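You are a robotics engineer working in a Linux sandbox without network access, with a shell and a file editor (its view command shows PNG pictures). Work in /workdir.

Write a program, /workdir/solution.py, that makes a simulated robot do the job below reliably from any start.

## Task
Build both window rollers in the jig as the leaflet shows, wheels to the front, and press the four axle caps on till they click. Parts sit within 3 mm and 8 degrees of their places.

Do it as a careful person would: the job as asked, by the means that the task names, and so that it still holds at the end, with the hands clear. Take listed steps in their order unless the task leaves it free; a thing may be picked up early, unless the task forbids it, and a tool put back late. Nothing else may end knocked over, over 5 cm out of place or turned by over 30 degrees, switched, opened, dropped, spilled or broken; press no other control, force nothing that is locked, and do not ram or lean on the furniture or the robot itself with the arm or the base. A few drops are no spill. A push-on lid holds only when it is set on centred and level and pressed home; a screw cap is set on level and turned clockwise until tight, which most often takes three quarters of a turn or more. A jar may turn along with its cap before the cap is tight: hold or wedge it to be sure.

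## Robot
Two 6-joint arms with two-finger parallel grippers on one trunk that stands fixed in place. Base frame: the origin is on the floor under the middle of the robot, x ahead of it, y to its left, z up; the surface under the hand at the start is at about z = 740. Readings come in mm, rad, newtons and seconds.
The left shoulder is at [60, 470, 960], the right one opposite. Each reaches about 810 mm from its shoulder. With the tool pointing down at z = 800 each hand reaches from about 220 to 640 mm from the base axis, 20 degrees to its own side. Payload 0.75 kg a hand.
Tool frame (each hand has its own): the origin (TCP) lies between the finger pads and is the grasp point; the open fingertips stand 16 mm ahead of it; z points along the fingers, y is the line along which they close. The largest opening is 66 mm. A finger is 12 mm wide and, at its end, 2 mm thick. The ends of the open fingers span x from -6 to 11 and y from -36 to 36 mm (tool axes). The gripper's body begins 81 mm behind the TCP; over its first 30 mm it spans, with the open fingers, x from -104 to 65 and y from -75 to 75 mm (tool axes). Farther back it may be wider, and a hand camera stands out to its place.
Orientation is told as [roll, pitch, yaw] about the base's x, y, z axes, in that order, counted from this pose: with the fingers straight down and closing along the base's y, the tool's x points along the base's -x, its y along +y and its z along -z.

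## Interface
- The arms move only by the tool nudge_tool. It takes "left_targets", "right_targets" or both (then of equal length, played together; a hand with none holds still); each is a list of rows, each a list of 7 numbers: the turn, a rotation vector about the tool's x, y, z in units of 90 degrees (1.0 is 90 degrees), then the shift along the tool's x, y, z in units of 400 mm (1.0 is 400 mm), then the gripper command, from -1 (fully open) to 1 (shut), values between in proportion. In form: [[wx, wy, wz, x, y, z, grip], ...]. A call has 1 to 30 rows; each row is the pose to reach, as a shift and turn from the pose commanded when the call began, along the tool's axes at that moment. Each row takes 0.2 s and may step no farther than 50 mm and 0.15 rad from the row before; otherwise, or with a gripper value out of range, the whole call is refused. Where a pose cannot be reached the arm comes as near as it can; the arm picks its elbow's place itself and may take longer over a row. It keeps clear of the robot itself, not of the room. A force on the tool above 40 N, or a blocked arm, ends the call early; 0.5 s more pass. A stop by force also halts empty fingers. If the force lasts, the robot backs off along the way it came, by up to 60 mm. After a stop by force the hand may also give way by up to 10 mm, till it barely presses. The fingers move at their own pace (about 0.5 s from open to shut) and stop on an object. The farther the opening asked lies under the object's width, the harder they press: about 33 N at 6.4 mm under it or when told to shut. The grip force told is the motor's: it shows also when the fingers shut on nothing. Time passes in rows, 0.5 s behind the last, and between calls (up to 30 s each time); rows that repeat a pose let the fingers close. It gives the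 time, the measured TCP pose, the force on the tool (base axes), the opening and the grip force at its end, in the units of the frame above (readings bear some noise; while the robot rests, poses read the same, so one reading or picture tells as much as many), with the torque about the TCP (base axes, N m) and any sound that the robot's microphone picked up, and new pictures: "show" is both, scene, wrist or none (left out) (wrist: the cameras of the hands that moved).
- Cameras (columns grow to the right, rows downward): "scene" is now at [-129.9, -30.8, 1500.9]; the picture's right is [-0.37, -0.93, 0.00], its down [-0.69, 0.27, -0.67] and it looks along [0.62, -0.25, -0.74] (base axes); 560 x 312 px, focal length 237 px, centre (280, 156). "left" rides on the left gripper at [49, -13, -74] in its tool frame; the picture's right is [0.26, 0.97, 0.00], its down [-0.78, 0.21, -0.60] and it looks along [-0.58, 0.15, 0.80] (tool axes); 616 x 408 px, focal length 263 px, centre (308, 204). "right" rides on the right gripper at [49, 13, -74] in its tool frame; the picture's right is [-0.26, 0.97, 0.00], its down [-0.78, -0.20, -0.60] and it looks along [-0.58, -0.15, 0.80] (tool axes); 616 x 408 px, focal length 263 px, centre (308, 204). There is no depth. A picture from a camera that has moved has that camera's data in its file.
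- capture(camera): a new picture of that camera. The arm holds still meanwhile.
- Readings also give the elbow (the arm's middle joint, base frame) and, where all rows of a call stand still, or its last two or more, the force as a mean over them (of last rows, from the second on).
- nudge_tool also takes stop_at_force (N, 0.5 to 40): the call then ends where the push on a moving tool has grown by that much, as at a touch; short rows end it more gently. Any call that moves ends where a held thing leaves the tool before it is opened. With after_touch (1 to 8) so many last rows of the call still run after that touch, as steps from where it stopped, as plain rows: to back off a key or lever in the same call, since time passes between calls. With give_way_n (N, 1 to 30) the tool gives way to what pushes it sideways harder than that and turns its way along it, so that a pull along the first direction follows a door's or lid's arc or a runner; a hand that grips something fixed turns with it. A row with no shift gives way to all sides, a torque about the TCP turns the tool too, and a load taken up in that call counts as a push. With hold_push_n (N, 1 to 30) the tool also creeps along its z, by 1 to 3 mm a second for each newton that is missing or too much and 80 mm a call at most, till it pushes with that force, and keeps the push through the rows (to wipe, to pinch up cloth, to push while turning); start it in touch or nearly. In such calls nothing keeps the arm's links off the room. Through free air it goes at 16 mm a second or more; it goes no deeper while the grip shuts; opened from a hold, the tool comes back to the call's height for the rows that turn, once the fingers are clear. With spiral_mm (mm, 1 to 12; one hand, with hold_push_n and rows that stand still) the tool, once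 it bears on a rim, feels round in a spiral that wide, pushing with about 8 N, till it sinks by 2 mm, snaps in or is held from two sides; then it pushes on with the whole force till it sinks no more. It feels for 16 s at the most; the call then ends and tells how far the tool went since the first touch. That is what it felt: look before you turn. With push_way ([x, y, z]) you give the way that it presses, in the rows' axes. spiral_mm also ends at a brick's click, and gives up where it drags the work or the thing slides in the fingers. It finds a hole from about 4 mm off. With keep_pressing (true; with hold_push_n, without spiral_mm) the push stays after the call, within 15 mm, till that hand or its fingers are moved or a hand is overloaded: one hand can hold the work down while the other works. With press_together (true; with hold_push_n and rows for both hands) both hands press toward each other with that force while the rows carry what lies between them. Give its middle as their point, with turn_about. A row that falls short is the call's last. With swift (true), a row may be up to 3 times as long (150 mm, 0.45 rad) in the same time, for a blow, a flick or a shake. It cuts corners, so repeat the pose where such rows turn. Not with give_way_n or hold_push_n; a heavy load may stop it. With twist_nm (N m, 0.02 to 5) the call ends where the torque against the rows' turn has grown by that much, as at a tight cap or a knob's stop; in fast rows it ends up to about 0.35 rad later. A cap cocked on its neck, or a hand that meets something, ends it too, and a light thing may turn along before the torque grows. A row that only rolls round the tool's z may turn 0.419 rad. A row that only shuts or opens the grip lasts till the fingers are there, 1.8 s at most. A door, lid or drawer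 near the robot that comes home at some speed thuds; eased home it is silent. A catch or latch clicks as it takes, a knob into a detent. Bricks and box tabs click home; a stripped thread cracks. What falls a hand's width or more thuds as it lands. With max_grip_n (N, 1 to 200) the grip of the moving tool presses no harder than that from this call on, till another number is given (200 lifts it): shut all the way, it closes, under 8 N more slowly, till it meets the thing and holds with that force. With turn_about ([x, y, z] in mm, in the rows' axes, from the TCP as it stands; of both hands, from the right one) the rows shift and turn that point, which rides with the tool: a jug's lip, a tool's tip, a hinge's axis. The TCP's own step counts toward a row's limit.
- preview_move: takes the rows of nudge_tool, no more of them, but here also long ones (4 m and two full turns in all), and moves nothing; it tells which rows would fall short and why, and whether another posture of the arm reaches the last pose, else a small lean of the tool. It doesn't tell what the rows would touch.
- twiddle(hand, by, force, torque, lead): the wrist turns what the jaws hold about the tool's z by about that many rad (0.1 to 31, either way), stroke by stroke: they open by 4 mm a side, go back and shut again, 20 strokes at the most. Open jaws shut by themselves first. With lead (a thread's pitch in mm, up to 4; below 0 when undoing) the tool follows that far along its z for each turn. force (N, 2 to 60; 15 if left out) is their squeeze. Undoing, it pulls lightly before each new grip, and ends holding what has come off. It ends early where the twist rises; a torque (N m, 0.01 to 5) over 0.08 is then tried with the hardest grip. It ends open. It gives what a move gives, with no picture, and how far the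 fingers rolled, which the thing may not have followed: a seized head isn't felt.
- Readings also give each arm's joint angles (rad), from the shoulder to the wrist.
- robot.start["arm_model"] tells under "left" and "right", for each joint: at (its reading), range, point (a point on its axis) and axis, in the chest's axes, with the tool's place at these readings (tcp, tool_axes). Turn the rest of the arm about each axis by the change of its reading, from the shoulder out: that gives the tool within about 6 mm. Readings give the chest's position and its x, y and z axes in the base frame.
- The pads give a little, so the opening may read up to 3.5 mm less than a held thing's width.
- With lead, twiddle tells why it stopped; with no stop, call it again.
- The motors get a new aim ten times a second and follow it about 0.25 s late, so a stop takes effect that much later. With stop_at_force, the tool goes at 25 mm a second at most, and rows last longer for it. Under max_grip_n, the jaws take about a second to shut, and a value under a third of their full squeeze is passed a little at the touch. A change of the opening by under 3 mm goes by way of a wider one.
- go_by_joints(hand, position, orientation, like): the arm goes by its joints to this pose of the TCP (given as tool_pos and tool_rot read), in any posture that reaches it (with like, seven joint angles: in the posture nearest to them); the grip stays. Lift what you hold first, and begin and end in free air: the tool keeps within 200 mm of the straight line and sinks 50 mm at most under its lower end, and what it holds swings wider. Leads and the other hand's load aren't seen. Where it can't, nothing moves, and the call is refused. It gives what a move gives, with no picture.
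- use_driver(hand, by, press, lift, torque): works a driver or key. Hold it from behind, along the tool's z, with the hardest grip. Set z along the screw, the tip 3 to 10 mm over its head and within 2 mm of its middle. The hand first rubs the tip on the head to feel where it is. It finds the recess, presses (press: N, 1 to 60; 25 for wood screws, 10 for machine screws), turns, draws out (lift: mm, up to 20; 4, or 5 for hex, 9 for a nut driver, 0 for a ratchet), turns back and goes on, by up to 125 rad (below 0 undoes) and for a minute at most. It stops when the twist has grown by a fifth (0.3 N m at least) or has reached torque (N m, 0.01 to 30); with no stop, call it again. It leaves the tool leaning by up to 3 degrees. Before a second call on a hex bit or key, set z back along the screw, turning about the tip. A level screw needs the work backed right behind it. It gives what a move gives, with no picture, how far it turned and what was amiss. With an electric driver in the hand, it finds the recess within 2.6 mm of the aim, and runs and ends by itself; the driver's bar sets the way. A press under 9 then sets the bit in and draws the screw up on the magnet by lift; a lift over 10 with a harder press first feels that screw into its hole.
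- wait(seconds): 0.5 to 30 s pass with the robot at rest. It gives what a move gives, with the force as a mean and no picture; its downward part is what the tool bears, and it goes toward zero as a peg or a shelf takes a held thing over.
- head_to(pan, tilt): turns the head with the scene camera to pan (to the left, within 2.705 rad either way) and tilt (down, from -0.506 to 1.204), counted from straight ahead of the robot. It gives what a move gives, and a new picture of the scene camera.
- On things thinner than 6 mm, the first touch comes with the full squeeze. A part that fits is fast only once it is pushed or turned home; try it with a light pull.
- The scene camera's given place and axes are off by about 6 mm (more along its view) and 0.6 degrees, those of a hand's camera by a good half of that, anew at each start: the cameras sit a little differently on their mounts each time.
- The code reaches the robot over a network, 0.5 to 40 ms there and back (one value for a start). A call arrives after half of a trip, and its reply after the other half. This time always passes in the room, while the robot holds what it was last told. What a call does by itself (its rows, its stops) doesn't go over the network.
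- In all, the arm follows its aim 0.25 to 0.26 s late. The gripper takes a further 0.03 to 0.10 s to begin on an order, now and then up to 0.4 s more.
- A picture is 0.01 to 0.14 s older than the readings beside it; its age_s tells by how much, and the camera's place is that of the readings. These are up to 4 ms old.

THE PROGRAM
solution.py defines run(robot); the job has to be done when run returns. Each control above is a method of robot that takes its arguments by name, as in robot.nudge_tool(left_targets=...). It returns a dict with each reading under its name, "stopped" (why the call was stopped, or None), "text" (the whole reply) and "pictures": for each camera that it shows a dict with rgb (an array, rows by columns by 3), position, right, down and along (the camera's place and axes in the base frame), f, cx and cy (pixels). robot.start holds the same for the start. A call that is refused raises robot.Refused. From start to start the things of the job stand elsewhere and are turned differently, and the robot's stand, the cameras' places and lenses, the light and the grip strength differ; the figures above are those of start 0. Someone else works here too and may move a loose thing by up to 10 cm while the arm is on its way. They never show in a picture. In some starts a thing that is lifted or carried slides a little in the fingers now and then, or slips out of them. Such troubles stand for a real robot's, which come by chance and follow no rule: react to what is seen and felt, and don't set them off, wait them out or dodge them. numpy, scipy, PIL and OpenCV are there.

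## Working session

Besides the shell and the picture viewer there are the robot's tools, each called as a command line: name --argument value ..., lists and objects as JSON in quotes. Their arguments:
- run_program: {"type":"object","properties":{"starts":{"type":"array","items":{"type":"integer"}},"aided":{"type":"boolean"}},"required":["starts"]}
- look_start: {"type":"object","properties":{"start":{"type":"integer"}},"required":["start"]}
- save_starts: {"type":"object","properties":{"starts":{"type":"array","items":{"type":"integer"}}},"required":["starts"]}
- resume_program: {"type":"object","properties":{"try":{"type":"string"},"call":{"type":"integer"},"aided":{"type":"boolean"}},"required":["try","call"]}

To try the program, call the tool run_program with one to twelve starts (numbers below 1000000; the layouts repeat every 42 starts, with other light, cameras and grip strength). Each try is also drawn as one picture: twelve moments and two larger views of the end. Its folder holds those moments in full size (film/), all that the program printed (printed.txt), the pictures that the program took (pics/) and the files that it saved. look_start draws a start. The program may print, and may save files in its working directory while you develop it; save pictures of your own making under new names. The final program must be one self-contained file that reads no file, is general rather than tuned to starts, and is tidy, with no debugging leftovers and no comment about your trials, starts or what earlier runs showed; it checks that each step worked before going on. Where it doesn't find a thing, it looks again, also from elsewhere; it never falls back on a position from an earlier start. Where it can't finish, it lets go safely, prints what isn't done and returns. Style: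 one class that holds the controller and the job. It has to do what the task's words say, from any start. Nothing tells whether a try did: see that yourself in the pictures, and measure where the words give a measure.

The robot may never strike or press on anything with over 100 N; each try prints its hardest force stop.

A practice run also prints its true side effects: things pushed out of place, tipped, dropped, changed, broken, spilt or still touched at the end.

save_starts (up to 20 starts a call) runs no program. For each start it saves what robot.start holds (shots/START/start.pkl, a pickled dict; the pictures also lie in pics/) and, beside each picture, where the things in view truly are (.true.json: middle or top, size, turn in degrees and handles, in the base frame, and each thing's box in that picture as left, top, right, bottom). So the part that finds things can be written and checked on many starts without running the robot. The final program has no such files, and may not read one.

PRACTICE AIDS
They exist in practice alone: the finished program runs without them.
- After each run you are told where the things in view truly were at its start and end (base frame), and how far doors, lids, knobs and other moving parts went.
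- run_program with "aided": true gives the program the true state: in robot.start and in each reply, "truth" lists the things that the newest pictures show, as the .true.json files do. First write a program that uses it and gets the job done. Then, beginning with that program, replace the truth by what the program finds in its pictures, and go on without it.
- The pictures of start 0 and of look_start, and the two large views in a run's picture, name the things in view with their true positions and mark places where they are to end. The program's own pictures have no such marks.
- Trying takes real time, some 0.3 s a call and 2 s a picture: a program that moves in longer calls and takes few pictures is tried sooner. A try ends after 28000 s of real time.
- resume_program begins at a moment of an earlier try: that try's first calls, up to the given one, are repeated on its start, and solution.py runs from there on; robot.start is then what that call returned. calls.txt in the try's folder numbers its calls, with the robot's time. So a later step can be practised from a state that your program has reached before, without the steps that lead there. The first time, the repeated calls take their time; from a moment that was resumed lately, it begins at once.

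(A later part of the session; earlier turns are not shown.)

```bash
cd /workdir; for s in 11 19 22; do grep STEP runs/013_start$s/trace.txt | sed 's/.*STEP //; s/ lag.*//; s/  */ /g; s/\[ /[/g' > /tmp/e$s; done; paste -d'|' /tmp/e11 <(sed 's/.*dq//' /tmp/e19) <(sed 's/.*dq//' /tmp/e22); tail -n2 runs/013_start*/trace.txt
```

```text
[2 0 0 0 0 0] dq [0.2 0.7 0.5 2.1 0.2 -7.1]| [-0.1 0.9 -1.5 -0.3 2.5 1.2]| [-0.3 0.2 1.1 -0.6 0.2 0.5]
[2 0 0 0 0 0] dq [0.1 1.3 2.6 -0.1 -0.5 -0.6]| [3. 4.7 -4.5 0. 0.6 3.1]| [1.7 0.1 3.8 1.6 -2. -2.6]
[2 0 0 0 0 0] dq [3.5 0.3 3.2 0.1 0.1 1.5]| [4.1 0.1 -0. -1.6 0.9 3.7]| [-0. 0.3 0.2 2.1 -0.7 -2.3]
[2 0 0 0 0 0] dq [1.2 0.1 0.4 0.9 -0.5 1.3]| [0.1 0.2 0.1 1.5 -0.2 -6.9]| [2.3 0.9 -0.8 0.3 0.3 2. ]
[-2 0 0 0 0 0] dq [0.3 -0.1 0.5 -1. -0.3 0.1]| [-0.4 -0. 3.9 1. -4. -0.8]| [0. -0.4 0.5 -0. -0.2 -0. ]
[-2 0 0 0 0 0] dq [0. 0.1 0.1 -0. -0.1 -0. ]| [-1.4 0.3 -0.4 -0.4 -0.9 -1.4]| [0.1 1.1 -1.6 -0. 0.7 0.1]
[-2 0 0 0 0 0] dq [-0.1 0.2 -0.1 0. -0.2 -0.1]| [-0.2 0. 0.1 -1. 0.7 -0.1]| [0. 0.1 -0.1 0.2 0.2 -1.3]
[-2 0 0 0 0 0] dq [-1.9 0.2 0.1 1.2 -0.1 -4. ]| [-2.7 0.2 6.4 1.2 -4.1 2.2]| [-1.7 -0.1 4.7 0.7 -7.2 -3. ]
[-2 0 0 0 0 0] dq [-3.3 0.1 4.8 0.1 -7.5 -0. ]| [-3.4 -0.4 -0.2 0.1 0.3 -0.2]| [-1. -0.1 2.6 -0.1 -3. 0.3]
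[0 0 3 0 0 0] dq [-0.3 -0.1 9.5 0.3 -6.2 -0.4]| [-0.1 -0.2 2.5 0.1 -2.6 -1.1]| [-2.2 0.5 0. -1.6 0.6 0.1]
[0 0 3 0 0 0] dq [-0.2 0.7 -6.4 -0.3 13. -0.3]| [-0. 0.1 -0.2 -4.8 5.2 0.5]| [-0.2 -1. 1.9 -1.7 2.1 -0.1]
[0 0 3 0 0 0] dq [0. 0.1 0.1 -0. -0.1 -0. ]| [-0. -0. 4.2 0.2 -0.9 0.5]| [0.2 0.2 0.1 0.5 0.4 0.5]
[0 0 3 0 0 0] dq [-0. -0.4 3.3 0. -2.9 0.8]| [0.2 -0.5 1.8 -0.8 -2.4 0.1]| [-0.1 0.9 -0.2 -0.7 10.4 -0.7]
[0 0 3 0 0 0] dq [-0.2 0.1 2.8 0.7 -1.2 4.3]| [-0.2 0.4 11.7 0.8 -3.7 -1.1]| [0. 0.1 0.1 -0. -0.1 -0. ]
[0 0 3 0 0 0] dq [-0.2 0.1 6.6 -0.2 -0. -0.8]| [-0.3 -0.1 -0.3 0.9 1.4 -0.3]| [-0.3 -0.9 8.4 -0.1 -7. 0.1]
[0 0 -3 0 0 0] dq [-0.1 0.6 -0.3 0. -0.4 -0.1]| [0.6 0.1 -8.3 -0.2 7.6 0.9]| [-0.1 0.5 -0.6 -0. 0.1 -0. ]
[0 0 -3 0 0 0] dq [0.4 0.2 -6.7 -0.8 4.7 2. ]| [-0.6 0.3 -5.6 0.1 3.5 -0.1]| [0.2 1.4 -7.9 -0.8 8.8 1.7]
[0 0 -3 0 0 0] dq [-0.1 0.4 -1.8 1.6 0.1 -0. ]| [-0.2 0.7 -10.1 0.1 6.8 1.9]| [-0.1 -0.4 2.1 0.2 -6.5 0. ]
[0 0 -3 0 0 0] dq [0.1 0.4 0.4 0.4 -7.2 -0.4]| [0.4 0.4 -4.8 -0.2 2.3 -0.3]| [0.2 0.2 -0.4 -1. 1.5 0.2]
[0 0 -3 0 0 0] dq [0.2 0.1 -0.2 -1. 0.6 0.2]| [0.1 -0.9 20.2 1.4 -22.9 -4.2]| [0.1 0.5 -7.4 0.1 6.8 -0.3]
[0 0 -3 0 0 0] dq [-0.9 -0.2 -9. -0.1 7.4 -0.4]| [-0. 0.4 -3.5 0. 1.2 0.6]| [-0.3 0.4 -0.4 0.6 -3.6 3.7]
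[0 0 -3 0 0 0] dq [0.1 0.2 -2.8 -0.2 -4.1 -1.1]| [-0.1 0.6 -9.3 0.4 6. -1.3]| [0.3 -0.3 6.2 -0.2 -14.2 -2.6]
[0 0 -3 0 0 0] dq [-0.2 0.1 0. -0. -0.1 -0.2]| [-0.2 1.4 -21.8 0.1 11.4 4.2]| [0.2 0.4 -0.6 -0.5 1.7 0.1]
[0 0 -3 0 0 0] dq [0.4 0.2 -8. -0.2 4.6 0.3]| [0.7 -0.5 2.7 -0.7 -3.2 0.9]| [-0.6 0.8 -13.2 0.3 9.1 0.9]
[0 0 -3 0 0 0] dq [0.1 1. -1.5 -1. -5.4 0. ]| [-0.1 1.1 -8.1 -0.3 5.5 -0.2]| [0.2 0.2 -4.1 0.1 3.4 -0. ]
[0 3 0 0 0 0] dq [-0.2 -0.5 6.4 1.2 -7.3 -2.9]| [0.1 -0.3 3. 0.1 -3.7 -0.4]| [-0. -0.2 0.4 0.2 -2.1 -0.5]
[0 3 0 0 0 0] dq [-0.4 0.6 -2. 0.1 9.7 -0.7]| [0.1 0.1 2. 0.9 -3.4 0.4]| [0.1 -0.6 4.9 -0.7 -10.5 0.6]
[0 3 0 0 0 0] dq [0.5 3.8 -2.8 0.2 1.2 1.3]| [-0.1 -0.1 3.5 -0.6 -4.3 -0.4]| [-0.1 -0.1 4.4 0.5 -6.8 -1.2]
[0 3 0 0 0 0] dq [-0.1 0.4 1.9 -0.6 -6.3 -0.7]| [-0.3 2. -0.7 0.9 -0.2 -0.6]| [-0.3 2.9 -0.9 3.3 6.2 -0.3]
[0 3 0 0 0 0] dq [0.1 2.9 -0.1 -0.4 2.4 0.7]| [0.4 9.9 -2.2 -0.1 2.9 1.7]| [0.3 4.5 -1.1 -0.1 -0.9 -0.5]
[0 3 0 0 0 0] dq [-0.1 0.9 -0.3 0.4 0.1 0.4]| [0. 0.1 0.1 -0. -0.1 -0. ]| [0. 9.5 -10.4 -3.1 10.9 4.4]
[0 3 0 0 0 0] dq [0.1 6.7 -0.1 -0.3 0.2 -0.6]| [0.1 4.1 -0.7 -0.2 3.5 -0.8]| [-0.3 1.3 -2.1 0.7 0. -0.7]
[0 3 0 0 0 0] dq [-0. 0.3 -0.2 0. 0. -0. ]| [0.2 0.9 12.2 -1.2 -9.3 0.2]| [0.6 -1.4 12.1 -1.5 -11.2 -0.9]
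[0 0 0 0 2 0] dq [0. 0.1 0.4 -0. -0.6 -0.1]| [-0.2 0.6 -0.6 0.9 0.8 -0.4]| [-0.3 0.3 0. 1. 0.7 -1.1]
[0 0 0 0 2 0] dq [-0.4 3.6 -0.4 0.9 6.3 -0.1]| [-0.1 0.6 -1.2 -0. 0.5 0. ]| [0. 0.2 0.1 -0. -0.2 -0. ]
[0 0 0 0 2 0] dq [0.1 0.1 -0.1 0. -0.1 0.1]| [0.1 -0.1 0.3 -4.4 2.4 0.6]| [-0. 1.5 -3.3 2.6 11.8 1.1]
[0 0 0 0 2 0] dq [-0.1 0.5 -0.6 -0. 0.1 -0. ]| [-0.1 -0. -0.2 0. 0. -0. ]| [-0.1 0. 0.2 -0. -0. -0.1]
[0 0 0 0 2 0] dq [-0.3 0.1 6.1 -0.6 -2.1 -0.6]| [-0. 0.1 -0. 4.1 0.5 0.6]| [0. 0. 0. 0. 0. 0.]
[0 0 0 0 2 0] dq [0.4 -0.1 -4.2 -2.5 6.6 0.5]| [0.1 0.1 -0.3 -0.1 2.3 -0. ]| [0.1 1.7 -4.5 -4.7 6.3 2.7]
[0 0 0 0 2 0] dq [-0.1 0. 0.2 -0. -0. -0.1]| [-0. -0.1 1.7 -4.4 0.9 1. ]| [-0.1 -0.1 0.5 -0. -0.4 -0.1]
[0 0 0 0 -2 0] dq [0. 0.1 0.1 -0. -0.1 -0. ]| [-0.4 0.4 -0.9 -0.9 5.5 1. ]| [0.1 0.2 -0.1 0. -0.2 0.1]
[0 0 0 0 -2 0] dq [0. 0.1 0.1 -0. -0.1 -0. ]| [0.5 0.2 -7.3 -0.3 3.9 0.2]| [-0.1 0.2 -0.5 0. 0.3 -0. ]
[0 0 0 0 -2 0] dq [0.1 -0.1 -1.8 -0.9 0.7 0.5]| [0.1 0.3 -0.2 0.8 -1. 0. ]| [0.1 0.1 -0.1 0. -0.1 0.1]
[0 0 0 0 -2 0] dq [-0.2 0.3 -0.3 1.9 -0.1 -0.4]| [0.3 2.2 -5.4 -1.1 -0.3 -0.3]| [-0.1 -0.5 0.3 -0.3 -4.6 0.3]
[0 0 0 0 -2 0] dq [0. 1.7 -4.1 -0.4 0.1 0.5]| [-0.1 -0.1 2.1 0.6 -4.8 -0.3]| [-0.1 0.1 -0.2 0. -0.1 -0. ]
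[0 0 0 0 -2 0] dq [0. 0.4 -1.2 -0.5 0.3 0.2]| [-0.2 -0.1 0.3 -0. 0.1 -0.2]| [0.1 3.9 -8.1 -0.3 3.2 -0.6]
[0 0 0 0 -2 0] dq [0.2 0.4 -0.6 -0.5 0. 3.7]| [0.1 0.3 -0. 0. -0.3 0. ]| [0.3 -1.7 5. -0.1 -10.1 0.2]
[0 0 0 0 -2 0] dq [-0.3 0.1 0.1 0.8 -8.4 0.1]| [-0.1 -0. 0.1 0. -0.5 -0.1]| [0.2 0.1 0.6 0. -1.1 0. ]
[0 0 0 3 0 0] dq [-0.1 -0.1 8.7 1.8 -7.7 -0.6]| [0.5 -0.3 14.1 5.4 -15.8 -1.7]| [-0. 0. 0.4 -0. -0. -0.1]
[0 0 0 3 0 0] dq [0. 0. 0. 0. 0. 0.]| [-0.2 -0.1 -0.2 1. -0.6 -0.1]| [-0.5 0.5 -0.2 10.1 0.3 0.4]
[0 0 0 3 0 0] dq [0.1 0.1 -0.1 0. -0.1 0.1]| [0.1 0.4 -1.3 -0. 0.7 0.2]| [0. 0.2 -0. 0.3 -0.2 -0.1]
[0 0 0 3 0 0] dq [-0.4 0. 0.2 12.4 -0.1 0. ]| [-0. -0.1 -0.3 9.9 2.2 0.1]| [-0. 0.2 -0.6 -0. 0.8 0. ]
[0 0 0 3 0 0] dq [0.3 -0.1 0. -1. 0.7 0.3]| [-0. -0.2 -0.1 0. 0.2 0. ]| [-0.2 0.9 -1.7 7.5 0.5 -0. ]
[0 0 0 -3 0 0] dq [-0.2 0.4 -1. 0.9 0.1 -0.1]| [-0. 0.5 -1.8 -0. 1.6 0.2]| [0.3 -1.4 6.8 -0.1 -8.3 0.2]
[0 0 0 -3 0 0] dq [-0.1 0.2 -0.8 -0. 0.8 0. ]| [-0.1 -0.1 -0.4 -0. 1. 0. ]| [-0. 0.1 0.2 -0.3 -0.1 0. ]
[0 0 0 -3 0 0] dq [0.7 -0.9 2.4 -7.7 -3.1 0.4]| [-0.3 0.7 -0.3 -2.4 -3.6 -0.4]| [-0.1 0.2 0.2 -0. -0.1 -0.1]
[0 0 0 -3 0 0] dq [0. 0. 0. 0. 0. 0.]| [0.2 -0. 0.2 -0.9 -0.8 0.3]| [0.4 -0.7 6.4 -2.7 -4.1 -1.1]
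[0 0 0 -3 0 0] dq [-0.1 0.3 -0.2 0.2 0.1 -1.4]| [0.1 -0.4 -0.2 -9.5 3.1 -0.8]| [0.1 0.6 -0.5 -7.6 0.5 -1.2]
[0 -35 15 0 0 0] dq [-0.1 -6.1 0.1 -6.7 6.5 0.5]| [-0.2 -14.1 14. -0.2 -1.1 1.2]| [-0.1 -10.1 5.8 -0.8 4. 0.7]
[0 35 -15 0 0 0] dq [-0.2 -1. 3.5 2.6 -2.1 -0.9]| [-0.2 10.9 -20.4 0.4 3.8 -0.4]| [0. 2.3 -8.8 -0.8 5.4 -0.2]
[0 -35 15 0 0 0] dq [-0.5 0.1 3.4 0.1 -1.4 -0.3]| [0.3 -7.7 13.2 -0.4 4.6 1.5]| [0. 1.3 -7.9 0.1 7.7 -0.4]
[0 35 -15 0 0 0] dq [0.3 -0.1 -1.6 0.3 -2.5 -0.6]| [0.1 0.7 -5.1 -0.1 -3.2 -0.2]| [-0.8 -0.5 11.4 2. -18.6 -7.4]
[0 -35 15 0 0 0] dq [-0. 0.7 -3.4 -0.2 5.8 0.2]| [0.1 -0.1 -1.9 0.7 7.4 -0.1]| [0.3 0.7 -1.5 -0.3 18.9 0.6]
[0 35 -15 0 0 0] dq [0.2 -2.2 4.5 -0.7 -6.7 0.2]| [0.3 4.9 -4.1 -0.3 -7.5 1.2]| [-0.4 1.6 -2.4 -1.5 -12.2 3.1]
[0 15 -10 0 0 0] dq [0.1 13.2 -3.2 -1.1 -0.5 -0.4]| [-0.3 14.3 -7.5 0.3 -2.2 -0.8]| [0. 14.9 -9.6 -2. 2.1 0.5]
[0 15 -10 0 0 0] dq [-0.3 18.7 -20.4 -1.8 1.8 0.4]| [0.1 11.8 -2.6 0. -1.5 0.2]| [-0.5 12.8 -4.4 1.5 -2.3 -0.9]
[0 15 -10 0 0 0] dq [0.2 19.7 -16.2 -1. 5. -0.7]| [-0.2 23.8 -27.6 -0. 9.3 1.1]| [-0.2 16.3 -10. 2.2 1.3 -0.4]
==> runs/013_start11/trace.txt <==
  72 STEP [  0  15 -10   0   0   0] dq [ -0.3  18.7 -20.4  -1.8   1.8   0.4] lag [ 0.6  6.1 16.3 -2.8 -3.5  0.9] 63.0
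  73 STEP [  0  15 -10   0   0   0] dq [  0.2  19.7 -16.2  -1.    5.   -0.7] lag [ 0.8 10.8 10.  -3.8  1.5  0.2] 63.8

==> runs/013_start19/trace.txt <==
  73 glide [454.38 -16.04 943.68] [-5.8, 8.3, -1.5] [ 0 15  1 -1  7  4]
  73 STEP [  0  15 -10   0   0   0] dq [ -0.2  23.8 -27.6  -0.    9.3   1.1] lag [ 0.3 15.   1.  -0.8  6.5  3.6] 116.1

==> runs/013_start22/trace.txt <==
  72 STEP [  0  15 -10   0   0   0] dq [-0.5 12.8 -4.4  1.5 -2.3 -0.9] lag [-0.6  7.8 16.8  0.3 -2.9 -2.2] 62.2
  73 STEP [  0  15 -10   0   0   0] dq [ -0.2  16.3 -10.    2.2   1.3  -0.4] lag [-0.7  9.1 16.8  2.5 -1.6 -2.6] 63.0
```

```bash
cd /workdir && wc -l src/*.py dev/*.py && cat build.sh && cat src/kin.py src/shapes.py
```

```text
    37 src/find.py
   640 src/job.py
   132 src/kin.py
   108 src/plan.py
   118 src/shapes.py
   178 src/vision.py
    53 dev/ana.py
   102 dev/ba.py
    27 dev/base0.py
    35 dev/base1.py
    16 dev/col.py
    61 dev/collect.py
    66 dev/collect2.py
    30 dev/err.py
    29 dev/err2.py
    20 dev/exp1.py
    60 dev/fing.py
    56 dev/hooks.py
    32 dev/kin.py
    12 dev/lay.py
    18 dev/lay2.py
    16 dev/lg.py
    34 dev/logw.py
     6 dev/only.py
     8 dev/ortho.py
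    22 dev/plantest.py
    60 dev/shape0.py
    12 dev/sheet.py
    19 dev/t1.py
    11 dev/t10.py
    20 dev/t11.py
    23 dev/t12.py
    11 dev/t13.py
    39 dev/t14.py
    13 dev/t15.py
    16 dev/t16.py
    12 dev/t17.py
     4 dev/t2.py
    37 dev/t3.py
    14 dev/t4.py
     6 dev/t5.py
    60 dev/t6.py
     4 dev/t7.py
    18 dev/t8.py
    53 dev/t9.py
    22 dev/v1.py
    15 dev/zoom.py
  2385 total
#!/bin/bash
cd /workdir
if [ "$1" = final ]; then cat src/kin.py src/shapes.py src/vision.py src/find.py src/plan.py src/job.py > solution.py
else cat src/kin.py src/shapes.py src/vision.py src/find.py src/plan.py src/job.py dev/hooks.py $@ dev/logw.py > solution.py; fi
python3 -m py_compile solution.py && wc -l solution.py
from types import SimpleNamespace

import numpy as np
import cv2
from scipy.spatial.transform import Rotation

TABLE = 740.0
HANDS = ('left', 'right')
SHOULDER = {'left': np.array([60.0, 470.0, 960.0]), 'right': np.array([60.0, -470.0, 960.0])}
SENSE = {'left': np.array([-1, 1, 1, -1, 1, -1]), 'right': np.ones(6)}
UPPER, BEND, FORE, HAND = np.hypot(59.55, 300.0), np.arctan2(59.55, 300.0), 300.0, 199.75
DOWN, UP = np.diag([-1.0, 1.0, -1.0]), np.array([0.0, 0.0, 1.0])


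def about(axis, angle):
    angle = np.asarray(angle, float)
    i, j = (axis + 1) % 3, (axis + 2) % 3
    rot = np.zeros(angle.shape + (3, 3))
    rot[..., axis, axis] = 1
    rot[..., i, i] = rot[..., j, j] = np.cos(angle)
    rot[..., j, i] = np.sin(angle)
    rot[..., i, j] = -np.sin(angle)
    return rot


def frame(rot, pos):
    rot, pos = np.asarray(rot, float), np.asarray(pos, float)
    out = np.zeros(np.broadcast_shapes(rot.shape[:-2], pos.shape[:-1]) + (4, 4))
    out[..., :3, :3], out[..., :3, 3], out[..., 3, 3] = rot, pos, 1
    return out


def turn(vector):
    return cv2.Rodrigues(np.asarray(vector, float))[0]


def turn_of(rot):
    return Rotation.from_matrix(rot).as_rotvec()


def apply(pose, points):
    return points @ np.swapaxes(pose[..., :3, :3], -1, -2) + pose[..., None, :3, 3]


def shifted(pose, twist):
    """The pose moved and turned about its own origin, along the axes it is given in."""
    return frame(turn(twist[3:]) @ pose[..., :3, :3], pose[..., :3, 3] + twist[:3])


def twist_between(pose, goal):
    return np.r_[goal[:3, 3] - pose[:3, 3], turn_of(goal[:3, :3] @ pose[:3, :3].T)]


def raised(pose, height):
    return frame(pose[..., :3, :3], pose[..., :3, 3] + np.multiply.outer(height, UP))


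def flat(x, y, z, yaw=0.0):
    return frame(about(2, yaw), np.stack(np.broadcast_arrays(x, y, z), -1))


def lever(arm):
    """What a shift and turn at one point come to at another point, that far away."""
    return np.block([[np.eye(3), np.cross(arm, np.eye(3))], [np.zeros((3, 3)), np.eye(3)]])


def yaw_of(pose):
    return np.arctan2(pose[1, 0] - pose[0, 1], pose[0, 0] + pose[1, 1])


def forward(hand, q):
    """Tool pose and, for each joint, a point on its axis and the axis."""
    q = np.moveaxis(q, -1, 0)
    yaw = about(2, q[0])
    arm = yaw @ about(1, q[1] + q[2])
    rolled = arm @ about(2, q[3])
    rot = rolled @ about(1, q[4]) @ about(2, q[5])
    elbow = SHOULDER[hand] + UPPER * (yaw @ about(1, q[1] + BEND))[..., 2]
    wrist = elbow + FORE * arm[..., 2]
    points = np.stack(np.broadcast_arrays(SHOULDER[hand], SHOULDER[hand], elbow, wrist, wrist, wrist), -2)
    axes = np.stack([yaw[..., 2], yaw[..., 1], yaw[..., 1], arm[..., 2], rolled[..., 1], rot[..., 2]], -2)
    return frame(rot, wrist + HAND * rot[..., 2]), points, axes


def jacobian(hand, q, point):
    """How each joint shifts and turns a point that rides with the tool."""
    _, points, axes = forward(hand, q)
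    return np.vstack([np.cross(axes, point - points).T, axes.T])


def inverse(hand, pose):
    """Joint angles (elbow up, wrist bent forward) of one or many poses; NaN where too far."""
    wrist = pose[..., :3, 3] - HAND * pose[..., :3, 2] - SHOULDER[hand]
    cosine = ((wrist ** 2).sum(-1) - UPPER ** 2 - FORE ** 2) / (2 * UPPER * FORE)
    fold = np.arccos(np.where(np.abs(cosine) <= 1, cosine, np.nan))
    yaw = np.arctan2(wrist[..., 1], wrist[..., 0])
    pitch = (np.arctan2(np.hypot(wrist[..., 0], wrist[..., 1]), wrist[..., 2])
             - np.arctan2(FORE * np.sin(fold), UPPER + FORE * np.cos(fold)))
    rest = np.swapaxes(about(2, yaw) @ about(1, pitch + fold), -1, -2) @ pose[..., :3, :3]
    return np.stack([yaw, pitch - BEND, fold + BEND, np.arctan2(rest[..., 1, 2], rest[..., 0, 2]),
                     np.arccos(np.clip(rest[..., 2, 2], -1, 1)),
                     np.arctan2(rest[..., 2, 1], -rest[..., 2, 0])], -1)


def leaning(azimuth, lean):
    """Tool axes with the fingers leaning toward the azimuth and the camera on their upper side."""
    return about(2, azimuth) @ about(1, -np.asarray(lean)) @ np.diag([1.0, -1.0, -1.0])


def read_pose(reply, hand):
    return frame(Rotation.from_euler('xyz', reply[hand + '_tool_rot']).as_matrix() @ DOWN, reply[hand + '_tool_pos'])


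def read_joints(reply, hand):
    """The coarse joint readings, sharpened by the reading of the tool's pose."""
    q = np.delete(reply[hand + '_joint angles'], 2) * SENSE[hand]
    pose, grain = forward(hand, q)[0], np.repeat([0.08, 0.0004], 3)
    slopes = jacobian(hand, q, pose[:3, 3]) / grain[:, None]
    gap = twist_between(pose, read_pose(reply, hand)) / grain
    return q + np.linalg.solve(slopes.T @ slopes + np.eye(6) / 0.0006 ** 2, slopes.T @ gap)


def friction_lag(hand, q):
    """How far each joint rests from its aim after it has turned forward, and after it has turned back."""
    tool, points, axes = forward(hand, q)
    shoulder, elbow, wrist = points[..., 1, :], points[..., 2, :], points[..., 3, :]
    weights = [(7.8, (shoulder + elbow) / 2), (7.4, (elbow + wrist) / 2), (8.3, 0.55 * wrist + 0.45 * tool[..., :3, 3])]
    load = [sum(weight * (np.cross(UP, middle - points[..., joint, :]) * axes[..., joint, :]).sum(-1)
                for weight, middle in weights[joint - 1:]) / 1000 for joint in (1, 2, 3)]
    load = np.stack([0 * load[0], *load, 0 * load[0], 0 * load[0]], -1)
    return ((load * [0, 0.85, 0, 9, 0, 0] + [-1.9, -0.65, 1, -2.7, -3.4, -4.2]) / 1000,
            (load * [0, 4.26, 5.04, 9, 0, 0] + [1.9, 2.77, -2.8, 2.7, 4.1, 4.2]) / 1000)


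def new_shape():
    return SimpleNamespace(boxes=[], posts=[], lines=[], rings=[], tubes=[])


def add_box(shape, x, y, z, edges='tbv'):
    """A box with those of its top, bottom and vertical edges that show in pictures."""
    x, y = sorted(x), sorted(y)
    shape.boxes.append(list(zip(x, y, z)))
    corners = [(x[0], y[0]), (x[1], y[0]), (x[1], y[1]), (x[0], y[1])]
    for a, b in zip(corners, corners[1:] + corners[:1]):
        ends = {'t': ((*a, z[1]), (*b, z[1])), 'b': ((*a, z[0]), (*b, z[0])), 'v': ((*a, z[0]), (*a, z[1]))}
        shape.lines += [ends[edge] for edge in edges]


def add_post(shape, x, y, radius, z, edges='tv'):
    shape.posts.append((x, y, radius, *z))
    shape.rings += [(x, y, radius, z[edge == 't']) for edge in edges if edge in 'tb']
    if 'v' in edges:
        shape.tubes.append((x, y, radius, *z))


def jig_shape(D):
    shape, top = new_shape(), D['jh']
    add_box(shape, (-D['jx'], D['jx']), (-D['jy'], D['jy']), (0, top), 'tv')
    for row in (-D['row'], D['row']):
        for side in (-1, 1):
            shape.rings.append((np.sign(row) * D['sx'], side * D['sy'], D['sr'], top + D['sh']))
            add_box(shape, (row + side * D['rt'], row + side * D['ro']), (-D['rl'], D['rl']), (top, top + D['rh']), 't')
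            add_box(shape, (row - D['el'], row + D['el']), (side * D['et'], side * D['eo']), (top, top + D['eh']), 't')
            shape.lines += [((row + side * x, -D['rl'], top), (row + side * x, D['rl'], top)) for x in (D['ri'], D['ro'])]
            shape.lines += [((row - D['el'], side * y, top), (row + D['el'], side * y, top)) for y in (D['ei'], D['eo'])]
    return shape


def housing_shape(D):
    shape, end, floor, top = new_shape(), D['he'], D['hf'], D['hh']
    L, W = D['hl'], D['hb']
    add_box(shape, (-end, end), (-W, W), (0, floor), '')
    add_box(shape, (-end, end), (D['hw'], W), (0, top), 't')
    shape.lines += [((-L, y, 0), (L, y, 0)) for y in (-W, W)]
    shape.lines += [((-end, y, floor), (end, y, floor)) for y in (-W, D['hw'])]
    for side in (-1, 1):
        add_box(shape, (side * end, side * L), (-W, W), (0, D['hh2']), 'tv')
        shape.lines += [((side * x, -W, z), (side * x, W, z)) for x, z in ((L, 0), (end, floor))]
        add_post(shape, side * D['ax'], D['ay'], D['ar'], (floor, D['ah']))
        add_post(shape, side * D['px'], D['py'], D['pr'], (floor, D['ph']))
    return shape


def plate_shape(D):
    shape = new_shape()
    add_box(shape, (-D['pl'], D['pl']), (-D['pb'], D['pb']), (0, D['pt']), 't')
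    add_box(shape, (-D['tl'], D['tl']), (D['ty'] - D['tw'], D['ty'] + D['tw']), (D['pt'], D['th']))
    shape.rings += [(x, D['oy'], D['or'], D['pt']) for x in (-D['ox'], D['ox'])]
    return shape


def spacer_shape(D):
    shape = new_shape()
    add_box(shape, (-D['kx'], D['kx']), (-D['ky'], D['ky']), (0, D['kh']))
    shape.rings += [(x, 0, D['kr'], D['kh']) for x in (-D['kp'], D['kp'])]
    return shape


def wheel_shape(D):
    shape = new_shape()
    add_post(shape, 0, 0, D['wr'], (0, D['wh']), 'tb')
    shape.rings += [(0, 0, radius, D['wh']) for radius in (D['wb'], D['wi'])]
    return shape


def cap_shape(D):
    shape = new_shape()
    add_post(shape, 0, 0, D['cr'], (0, D['cs']), 'tbv')
    add_post(shape, 0, 0, D['ct'], (D['cs'], D['ch']), 't')
    return shape


def finger_shape(width):
    """The edges by which both fingers stand out in their own camera, in tool axes."""
    shape = new_shape()
    for side in (-1, 1):
        tip = np.array([[8.42, 2.0, 16.2], [-1.33, 0, 16.2], [8.42, 0, 16.2]]) + [0, width / 2, 0]
        lines = [(tip[0], tip[0] + [6.97, 14.55, -34]), (tip[1], tip[1] + [-14.83, 4.03, -42]), (tip[1], tip[2])]
        shape.lines += list(np.array(lines) * [1, side, 1])
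    return sampled(shape)


def sampled(shape, counts=None):
    """Adds points along the shape's edges, a millimetre apart, with their directions."""
    points, tangents = [], []
    for k, (a, b) in enumerate(np.array(shape.lines, float)):
        length = np.linalg.norm(b - a)
        count = counts[k] if counts else max(1, int(length))
        points.append(a + np.outer((np.arange(count) + 0.5) / count, b - a))
        tangents.append(np.tile((b - a) / length, (count, 1)))
    for k, (x, y, radius, z) in enumerate(shape.rings, len(shape.lines)):
        angle = np.linspace(0, 2 * np.pi, counts[k] if counts else int(2 * np.pi * radius), endpoint=False)
        points.append(np.c_[x + radius * np.cos(angle), y + radius * np.sin(angle), 0 * angle + z])
        tangents.append(np.c_[-np.sin(angle), np.cos(angle), 0 * angle])
    shape.counts = [len(p) for p in points]
    shape.strands = np.repeat(np.arange(len(points)), shape.counts)
    shape.points, shape.tangents = np.vstack(points), np.vstack(tangents)
    shape.boxes = np.array(shape.boxes, float).reshape(-1, 2, 3)
    shape.radius = np.hypot(*shape.points[:, :2].T).max()
    shape.height = shape.points[:, 2].max()
    return shape


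DIM = dict(jh=16.5, jx=66.3, jy=83.7, sx=57.9, sy=75.8, sr=3.6, sh=0.6, row=34, ri=15.6, rt=16.75, ro=21.4, rh=3.6, rl=50,
           ei=56.8, et=57.7, eo=64.2, eh=7.4, el=15, hl=56, hb=15, he=48.3, hf=4.1, hw=10.5, hh=14.6, hh2=14.6, ax=31, ay=-7, ar=2.75, ah=25.5,
           px=6.5, py=-3.2, pr=1.7, ph=12.5, pl=56, pb=15, pt=2.3, tl=12, ty=4, tw=1.55, th=17.8, ox=31, oy=-7, kx=12.3, ky=10.4, kh=9.8, kp=6.5, kr=2.25,
           wr=14.8, wh=9.3, wb=6.7, wi=3.2, cr=6.95, cs=10, ct=5.05, ch=12)
DIM['or'] = 3.5
MAKERS = dict(jig=jig_shape, housing=housing_shape, wheel=wheel_shape, spacer=spacer_shape, plate=plate_shape, cap=cap_shape)
SHAPES = {kind: sampled(make(DIM)) for kind, make in MAKERS.items()}
```

```bash
cd /workdir && cat src/vision.py src/find.py
```

```text
def outline(shape, eye):
    """Edge points, their directions and strand numbers, with the sides of round parts as seen from the eye."""
    points, tangents, strands = [shape.points], [shape.tangents], [shape.strands]
    for x, y, radius, low, high in shape.tubes:
        way = eye[:2] - (x, y)
        spread = np.arccos(min(1.0, radius / max(np.hypot(*way), 1e-6)))
        z = np.linspace(low + 0.5, high - 0.5, max(2, round((high - low) / 3) * 3))
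        for angle in np.arctan2(way[1], way[0]) + np.array([spread, -spread]):
            points.append(np.c_[0 * z + x + radius * np.cos(angle), 0 * z + y + radius * np.sin(angle), z])
            tangents.append(np.tile([0.0, 0.0, 1.0], (len(z), 1)))
            strands.append(np.full(len(z), strands[-1][-1] + 1))
    return np.vstack(points), np.vstack(tangents), np.concatenate(strands)


def covered(shape, eye, points, grow):
    """Which points lie behind the shape, grown by so much, when seen from the eye."""
    rays = points - eye
    rays[np.abs(rays) < 1e-9] = 1e-9
    a, b = (shape.boxes[:, :1] - grow - eye) / rays, (shape.boxes[:, 1:] + grow - eye) / rays
    enter, leave = np.minimum(a, b).max(2), np.maximum(a, b).min(2)
    hidden = ((enter < leave) & (enter < 1) & (leave > 0)).any(0)
    for x, y, radius, low, high in shape.posts:
        way = eye[:2] - (x, y)
        square, middle = (rays[:, :2] ** 2).sum(1), rays[:, :2] @ way
        root = np.sqrt(np.maximum(middle ** 2 - square * (way @ way - (radius + grow) ** 2), 0))
        a, b = (low - grow - eye[2]) / rays[:, 2], (high + grow - eye[2]) / rays[:, 2]
        enter = np.maximum((-middle - root) / square, np.minimum(a, b))
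        leave = np.minimum((-middle + root) / square, np.maximum(a, b))
        hidden |= (enter < leave) & (enter < 1) & (leave > 0)
    return hidden


def prepare(picture):
    """A picture with what the matching needs: log colours and a coarse and a fine field of edge directions."""
    log = np.log(picture['rgb'].astype(np.float32) + 20)
    view = SimpleNamespace(rgb=picture['rgb'], f=picture['f'], log=cv2.GaussianBlur(log, (0, 0), 0.5), fields=[],
                           centre=np.array([picture['cx'], picture['cy']]) - 0.5, size=np.array(log.shape[1::-1]))
    for blur, floor in ((1.4, 0.018), (0.7, 0.035)):
        smooth = cv2.GaussianBlur(log, (0, 0), blur)
        slope = (cv2.Scharr(smooth, -1, 1, 0) + 1j * cv2.Scharr(smooth, -1, 0, 1)) / 32
        view.fields.append((slope ** 2).sum(2) / ((np.abs(slope) ** 2).sum(2) + floor ** 2))
    return view


def project(view, points):
    return view.f * points[..., :2] / np.maximum(points[..., 2:], 1.0) + view.centre


def pixel_slopes(view, points, origin):
    """How the pixels of points (camera axes) move with a shift and a turn about the origin."""
    lens = np.zeros((len(points), 2, 3))
    lens[:, 0, 0] = lens[:, 1, 1] = 1
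    lens[:, :, 2] = -points[:, :2] / points[:, 2:]
    lens *= (view.f / points[:, 2])[:, None, None]
    return np.concatenate([lens, np.cross((points - origin)[:, None], lens)], 2)


def lookup(image, pixels):
    column = np.clip(pixels[..., 0] + 0.5, 0, image.shape[1] - 1).astype(int)
    return image[np.clip(pixels[..., 1] + 0.5, 0, image.shape[0] - 1).astype(int), column]


def visible_edges(view, shape, pose, others=(), gap=2.0, masked=True):
    """The edges that a shape at this pose (camera axes) would show, about gap pixels apart."""
    eye = -pose[:3, :3].T @ pose[:3, 3]
    own, tangents, strands = outline(shape, eye)
    points = apply(pose, own)
    pixels = project(view, points)
    along = project(view, points + 0.1 * tangents @ pose[:3, :3].T) - pixels
    length = np.linalg.norm(along, axis=1) + 1e-9
    keep = np.diff(np.floor(np.cumsum(np.minimum(10 * length / gap, 1))), prepend=0) > 0
    keep &= (points[:, 2] > 20) & (length * points[:, 2] > 0.025 * view.f)
    keep[keep] = ~covered(shape, eye, own[keep], -0.12)
    total = keep.sum()
    if masked:
        keep &= (pixels > 3).all(1) & (pixels < view.size - 4).all(1) & ~lookup(view.mask, pixels)
    for other, place in others:
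        back = np.linalg.inv(place)
        keep[keep] = ~covered(other, back[:3, 3], apply(back, points[keep]), -0.12)
    return SimpleNamespace(own=own[keep], points=points[keep], pixels=pixels[keep], strands=strands[keep], total=total,
                           index=np.flatnonzero(keep), normals=along[keep, ::-1] * [-1, 1] / length[keep, None])


def agreement(field, edges, shifts=np.zeros((1, 2))):
    """How well the picture's edges run along the model's, from 0 to 1, at each shift."""
    wanted = (edges.normals[:, 0] - 1j * edges.normals[:, 1]) ** 2
    return (lookup(field, edges.pixels + shifts[:, None]) @ wanted).real / max(len(wanted), 1)


def nearest_edges(view, edges, reach):
    """For each model point the distance along its normal to an edge in the picture, and that edge's strength."""
    steps = np.arange(-reach - 1, reach + 1.01, 0.25)
    spots = (edges.pixels[:, None] + edges.normals[:, None] * steps[:, None]).astype(np.float32)
    profile = cv2.remap(view.log, spots, None, cv2.INTER_CUBIC, borderMode=cv2.BORDER_REPLICATE)
    slope, steps = profile[:, 4:] - profile[:, :-4], steps[2:-2]
    pooled, count = slope.copy(), np.ones(len(slope))
    same = (np.diff(edges.strands) == 0) & (np.linalg.norm(np.diff(edges.pixels, axis=0), axis=1) < 8)
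    pooled[1:] += slope[:-1] * same[:, None, None]
    pooled[:-1] += slope[1:] * same[:, None, None]
    count[1:] += same
    count[:-1] += same
    strength = np.linalg.norm(pooled, axis=2) / count[:, None]
    before, at, after = strength[:, :-2], strength[:, 1:-1], strength[:, 2:]
    peaks = np.where((at >= after) & (at > before), at, 0)
    best = np.arange(len(at)), (np.sqrt(peaks) * np.exp(-(steps[1:-1] / reach) ** 2)).argmax(1)
    fine = 0.125 * (before - after)[best] / np.minimum((before - 2 * at + after)[best], -1e-6)
    return steps[1:-1][best[1]] + np.clip(fine, -0.25, 0.25), peaks[best]


def refine(view, shape, pose, spread, twist, others=(), masked=True):
    """Draws the shape onto the picture's edges; pose and spread are what was expected (camera axes)."""
    weight = np.linalg.inv(spread)
    for reach in (4, 3, 2, 1.5, 1.5):
        place = shifted(pose, twist)
        edges = visible_edges(view, shape, place, others, masked=masked)
        if len(edges.own) < 12:
            return None
        gaps, strength = nearest_edges(view, edges, reach)
        slopes = np.einsum('ni,nij->nj', edges.normals, pixel_slopes(view, edges.points, place[:3, 3]))
        base = np.clip((strength - 0.015) / 0.1, 0, 1) * 12 / np.sqrt(len(gaps)) / 0.3 ** 2 / 4
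        step = np.zeros(6)
        for scale in (0.6, 0.4, 0.3):
            trust = base / (1 + ((gaps - slopes @ step) / (scale * reach)) ** 2)
            gained = slopes.T @ (slopes * trust[:, None])
            step = np.linalg.solve(gained + weight, slopes.T @ (trust * gaps) - weight @ twist)
        twist = twist + step
    edges = visible_edges(view, shape, shifted(pose, twist), others, masked=masked)
    return SimpleNamespace(twist=twist, pose=shifted(pose, twist), spread=np.linalg.inv(gained + weight), edges=edges,
                           score=agreement(view.fields[1], edges)[0], surprise=np.sqrt(twist @ weight @ twist))


def match(view, shape, pose, spread, others=(), masked=True, tries=2):
    """Searches for a shape wherever the spread of its pose lets it be, and returns the best fit."""
    edges = visible_edges(view, shape, pose, others, 4.0, masked)
    if len(edges.own) < max(8, 0.2 * edges.total):
        return None
    slopes = pixel_slopes(view, edges.points, pose[:3, 3])
    mean = slopes.mean(0)
    cloud = mean @ spread @ mean.T + 0.5 * np.eye(2)
    reach = min(3.2 * np.sqrt(np.linalg.eigvalsh(cloud)[1]), 130)
    shifts = np.mgrid[-reach:reach:2, -reach:reach:2].reshape(2, -1).T
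    odds = np.einsum('ni,ij,nj->n', shifts, np.linalg.inv(cloud), shifts)
    shifts, odds = shifts[odds < 11], odds[odds < 11]
    steer = spread @ mean.T @ np.linalg.inv(cloud)
    root = np.linalg.cholesky(spread - steer @ mean @ spread + 1e-12 * np.eye(6))
    bends = np.einsum('ni,nij->nj', edges.normals, slopes - mean) @ root / np.sqrt(len(slopes))
    _, sizes, modes = np.linalg.svd(bends, full_matrices=False)
    counts = [min(int(2.5 * size / 1.5), most) for size, most in zip(sizes, (6, 2))]
    found = []
    for a in range(-counts[0], counts[0] + 1):
        for b in range(-counts[1], counts[1] + 1):
            amount = np.array([a, b]) * 2.5 / (np.array(counts) + 0.5)
            twist = root @ (amount @ modes[:2])
            trial = visible_edges(view, shape, shifted(pose, twist), others, max(4.0, len(slopes) / 30), masked)
            scores = agreement(view.fields[0], trial, shifts) - 0.004 * (odds + amount @ amount)
            found.append((scores.max(), twist + steer @ shifts[scores.argmax()]))
    found.sort(key=lambda item: -item[0])
    fits = [refine(view, shape, pose, spread, twist, others, masked) for _, twist in found[:tries]]
    return max(filter(None, fits), key=lambda fit: fit.score, default=None)


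def finger_corners(width):
    """Corners of two convex pieces of each finger, in tool axes."""
    tip = [(-1.4, 0, 16.2), (8.5, 0, 16.2), (-1.4, 2, 16.2), (8.5, 2, 16.2)]
    waist = [(-16.3, 3.4, -26), (17.3, 3.4, -26), (-16.3, 20, -26), (17.3, 20, -26)]
    root = [(-27, 2.5, -56), (27, 2.5, -56), (-27, 26, -56), (27, 26, -56)]
    pieces = np.array([tip + waist, waist + root]) + [0, width / 2, 0]
    return np.concatenate([pieces, pieces * [1, -1, 1]])


def finger_mask(view, mount, width):
    mask = np.zeros(view.rgb.shape[:2], np.uint8)
    for piece in finger_corners(width):
        pixels = project(view, apply(np.linalg.inv(mount), piece))
        cv2.fillConvexPoly(mask, cv2.convexHull(np.clip(pixels, -4000, 4000).round().astype(np.int32)), 1)
    return cv2.dilate(mask, np.ones((5, 5))) > 0


def ramp(value, low, high):
    return np.clip((value - low) / (high - low), 0, 1)


def tint(kind, light, red, yellow):
    """How much a colour, told as its difference from the bench's wood, looks like that of a kind of part."""
    grey = ramp(-yellow, 0.06, 0.14) * ramp(-red, -0.1, 0.04)
    return {'housing': grey, 'wheel': grey * ramp(light, 0.0, 0.2), 'spacer': ramp(red, 0.15, 0.35),
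            'cap': np.maximum(grey * ramp(-light, -0.35, -0.15), ramp(-light, 0.4, 0.7)),
            'plate': np.maximum(ramp(yellow, 0.04, 0.14) * ramp(-red, -0.1, -0.04), ramp(light, 0.2, 0.4))}[kind]


def stencil(shape, yaw, cell):
    """A filter that sets a shape's footprint against the ground around it."""
    size = int((shape.radius + 10) / cell)
    grid = np.moveaxis(np.mgrid[-size:size + 1, -size:size + 1], 0, -1) * cell @ about(2, yaw)[:2, :2]
    half = np.abs(shape.points[:, :2]).max(0)
    outside = (np.abs(grid) - half).max(-1) if len(shape.boxes) else np.linalg.norm(grid, axis=-1) - shape.radius
    inner, outer = outside < -1, (outside > 3) & (outside < 9)
    return (inner / inner.sum() - outer / outer.sum()).astype(np.float32)


def patches(view, pixels, usable, kind, cell, yaws):
    """Cells of a grid on the bench, with a yaw each, where the colours suggest a part; the likeliest first."""
    colour = cv2.GaussianBlur(np.log(view.rgb.astype(np.float32) + 8), (0, 0), 0.6)
    colour = cv2.remap(colour, pixels.astype(np.float32), None, cv2.INTER_LINEAR, borderMode=cv2.BORDER_REPLICATE)
    channels = colour.mean(2), colour[..., 0] - colour[..., 1], colour[..., 1] - colour[..., 2]
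    likeness = (usable * tint(kind, *(c - np.median(c[usable]) for c in channels))).astype(np.float32)
    answers = np.array([cv2.filter2D(likeness, -1, stencil(SHAPES[kind], yaw, cell)) for yaw in yaws])
    best, gap, found = answers.max(0) * usable, int(max(12, SHAPES[kind].radius / 3) / cell), []
    while len(found) < 8 and best.max() > 0.3:
        row, column = np.unravel_index(best.argmax(), best.shape)
        found.append(((row, column), yaws[answers[:, row, column].argmax()]))
        best[max(row - gap, 0):row + gap, max(column - gap, 0):column + gap] = 0
    return found
```

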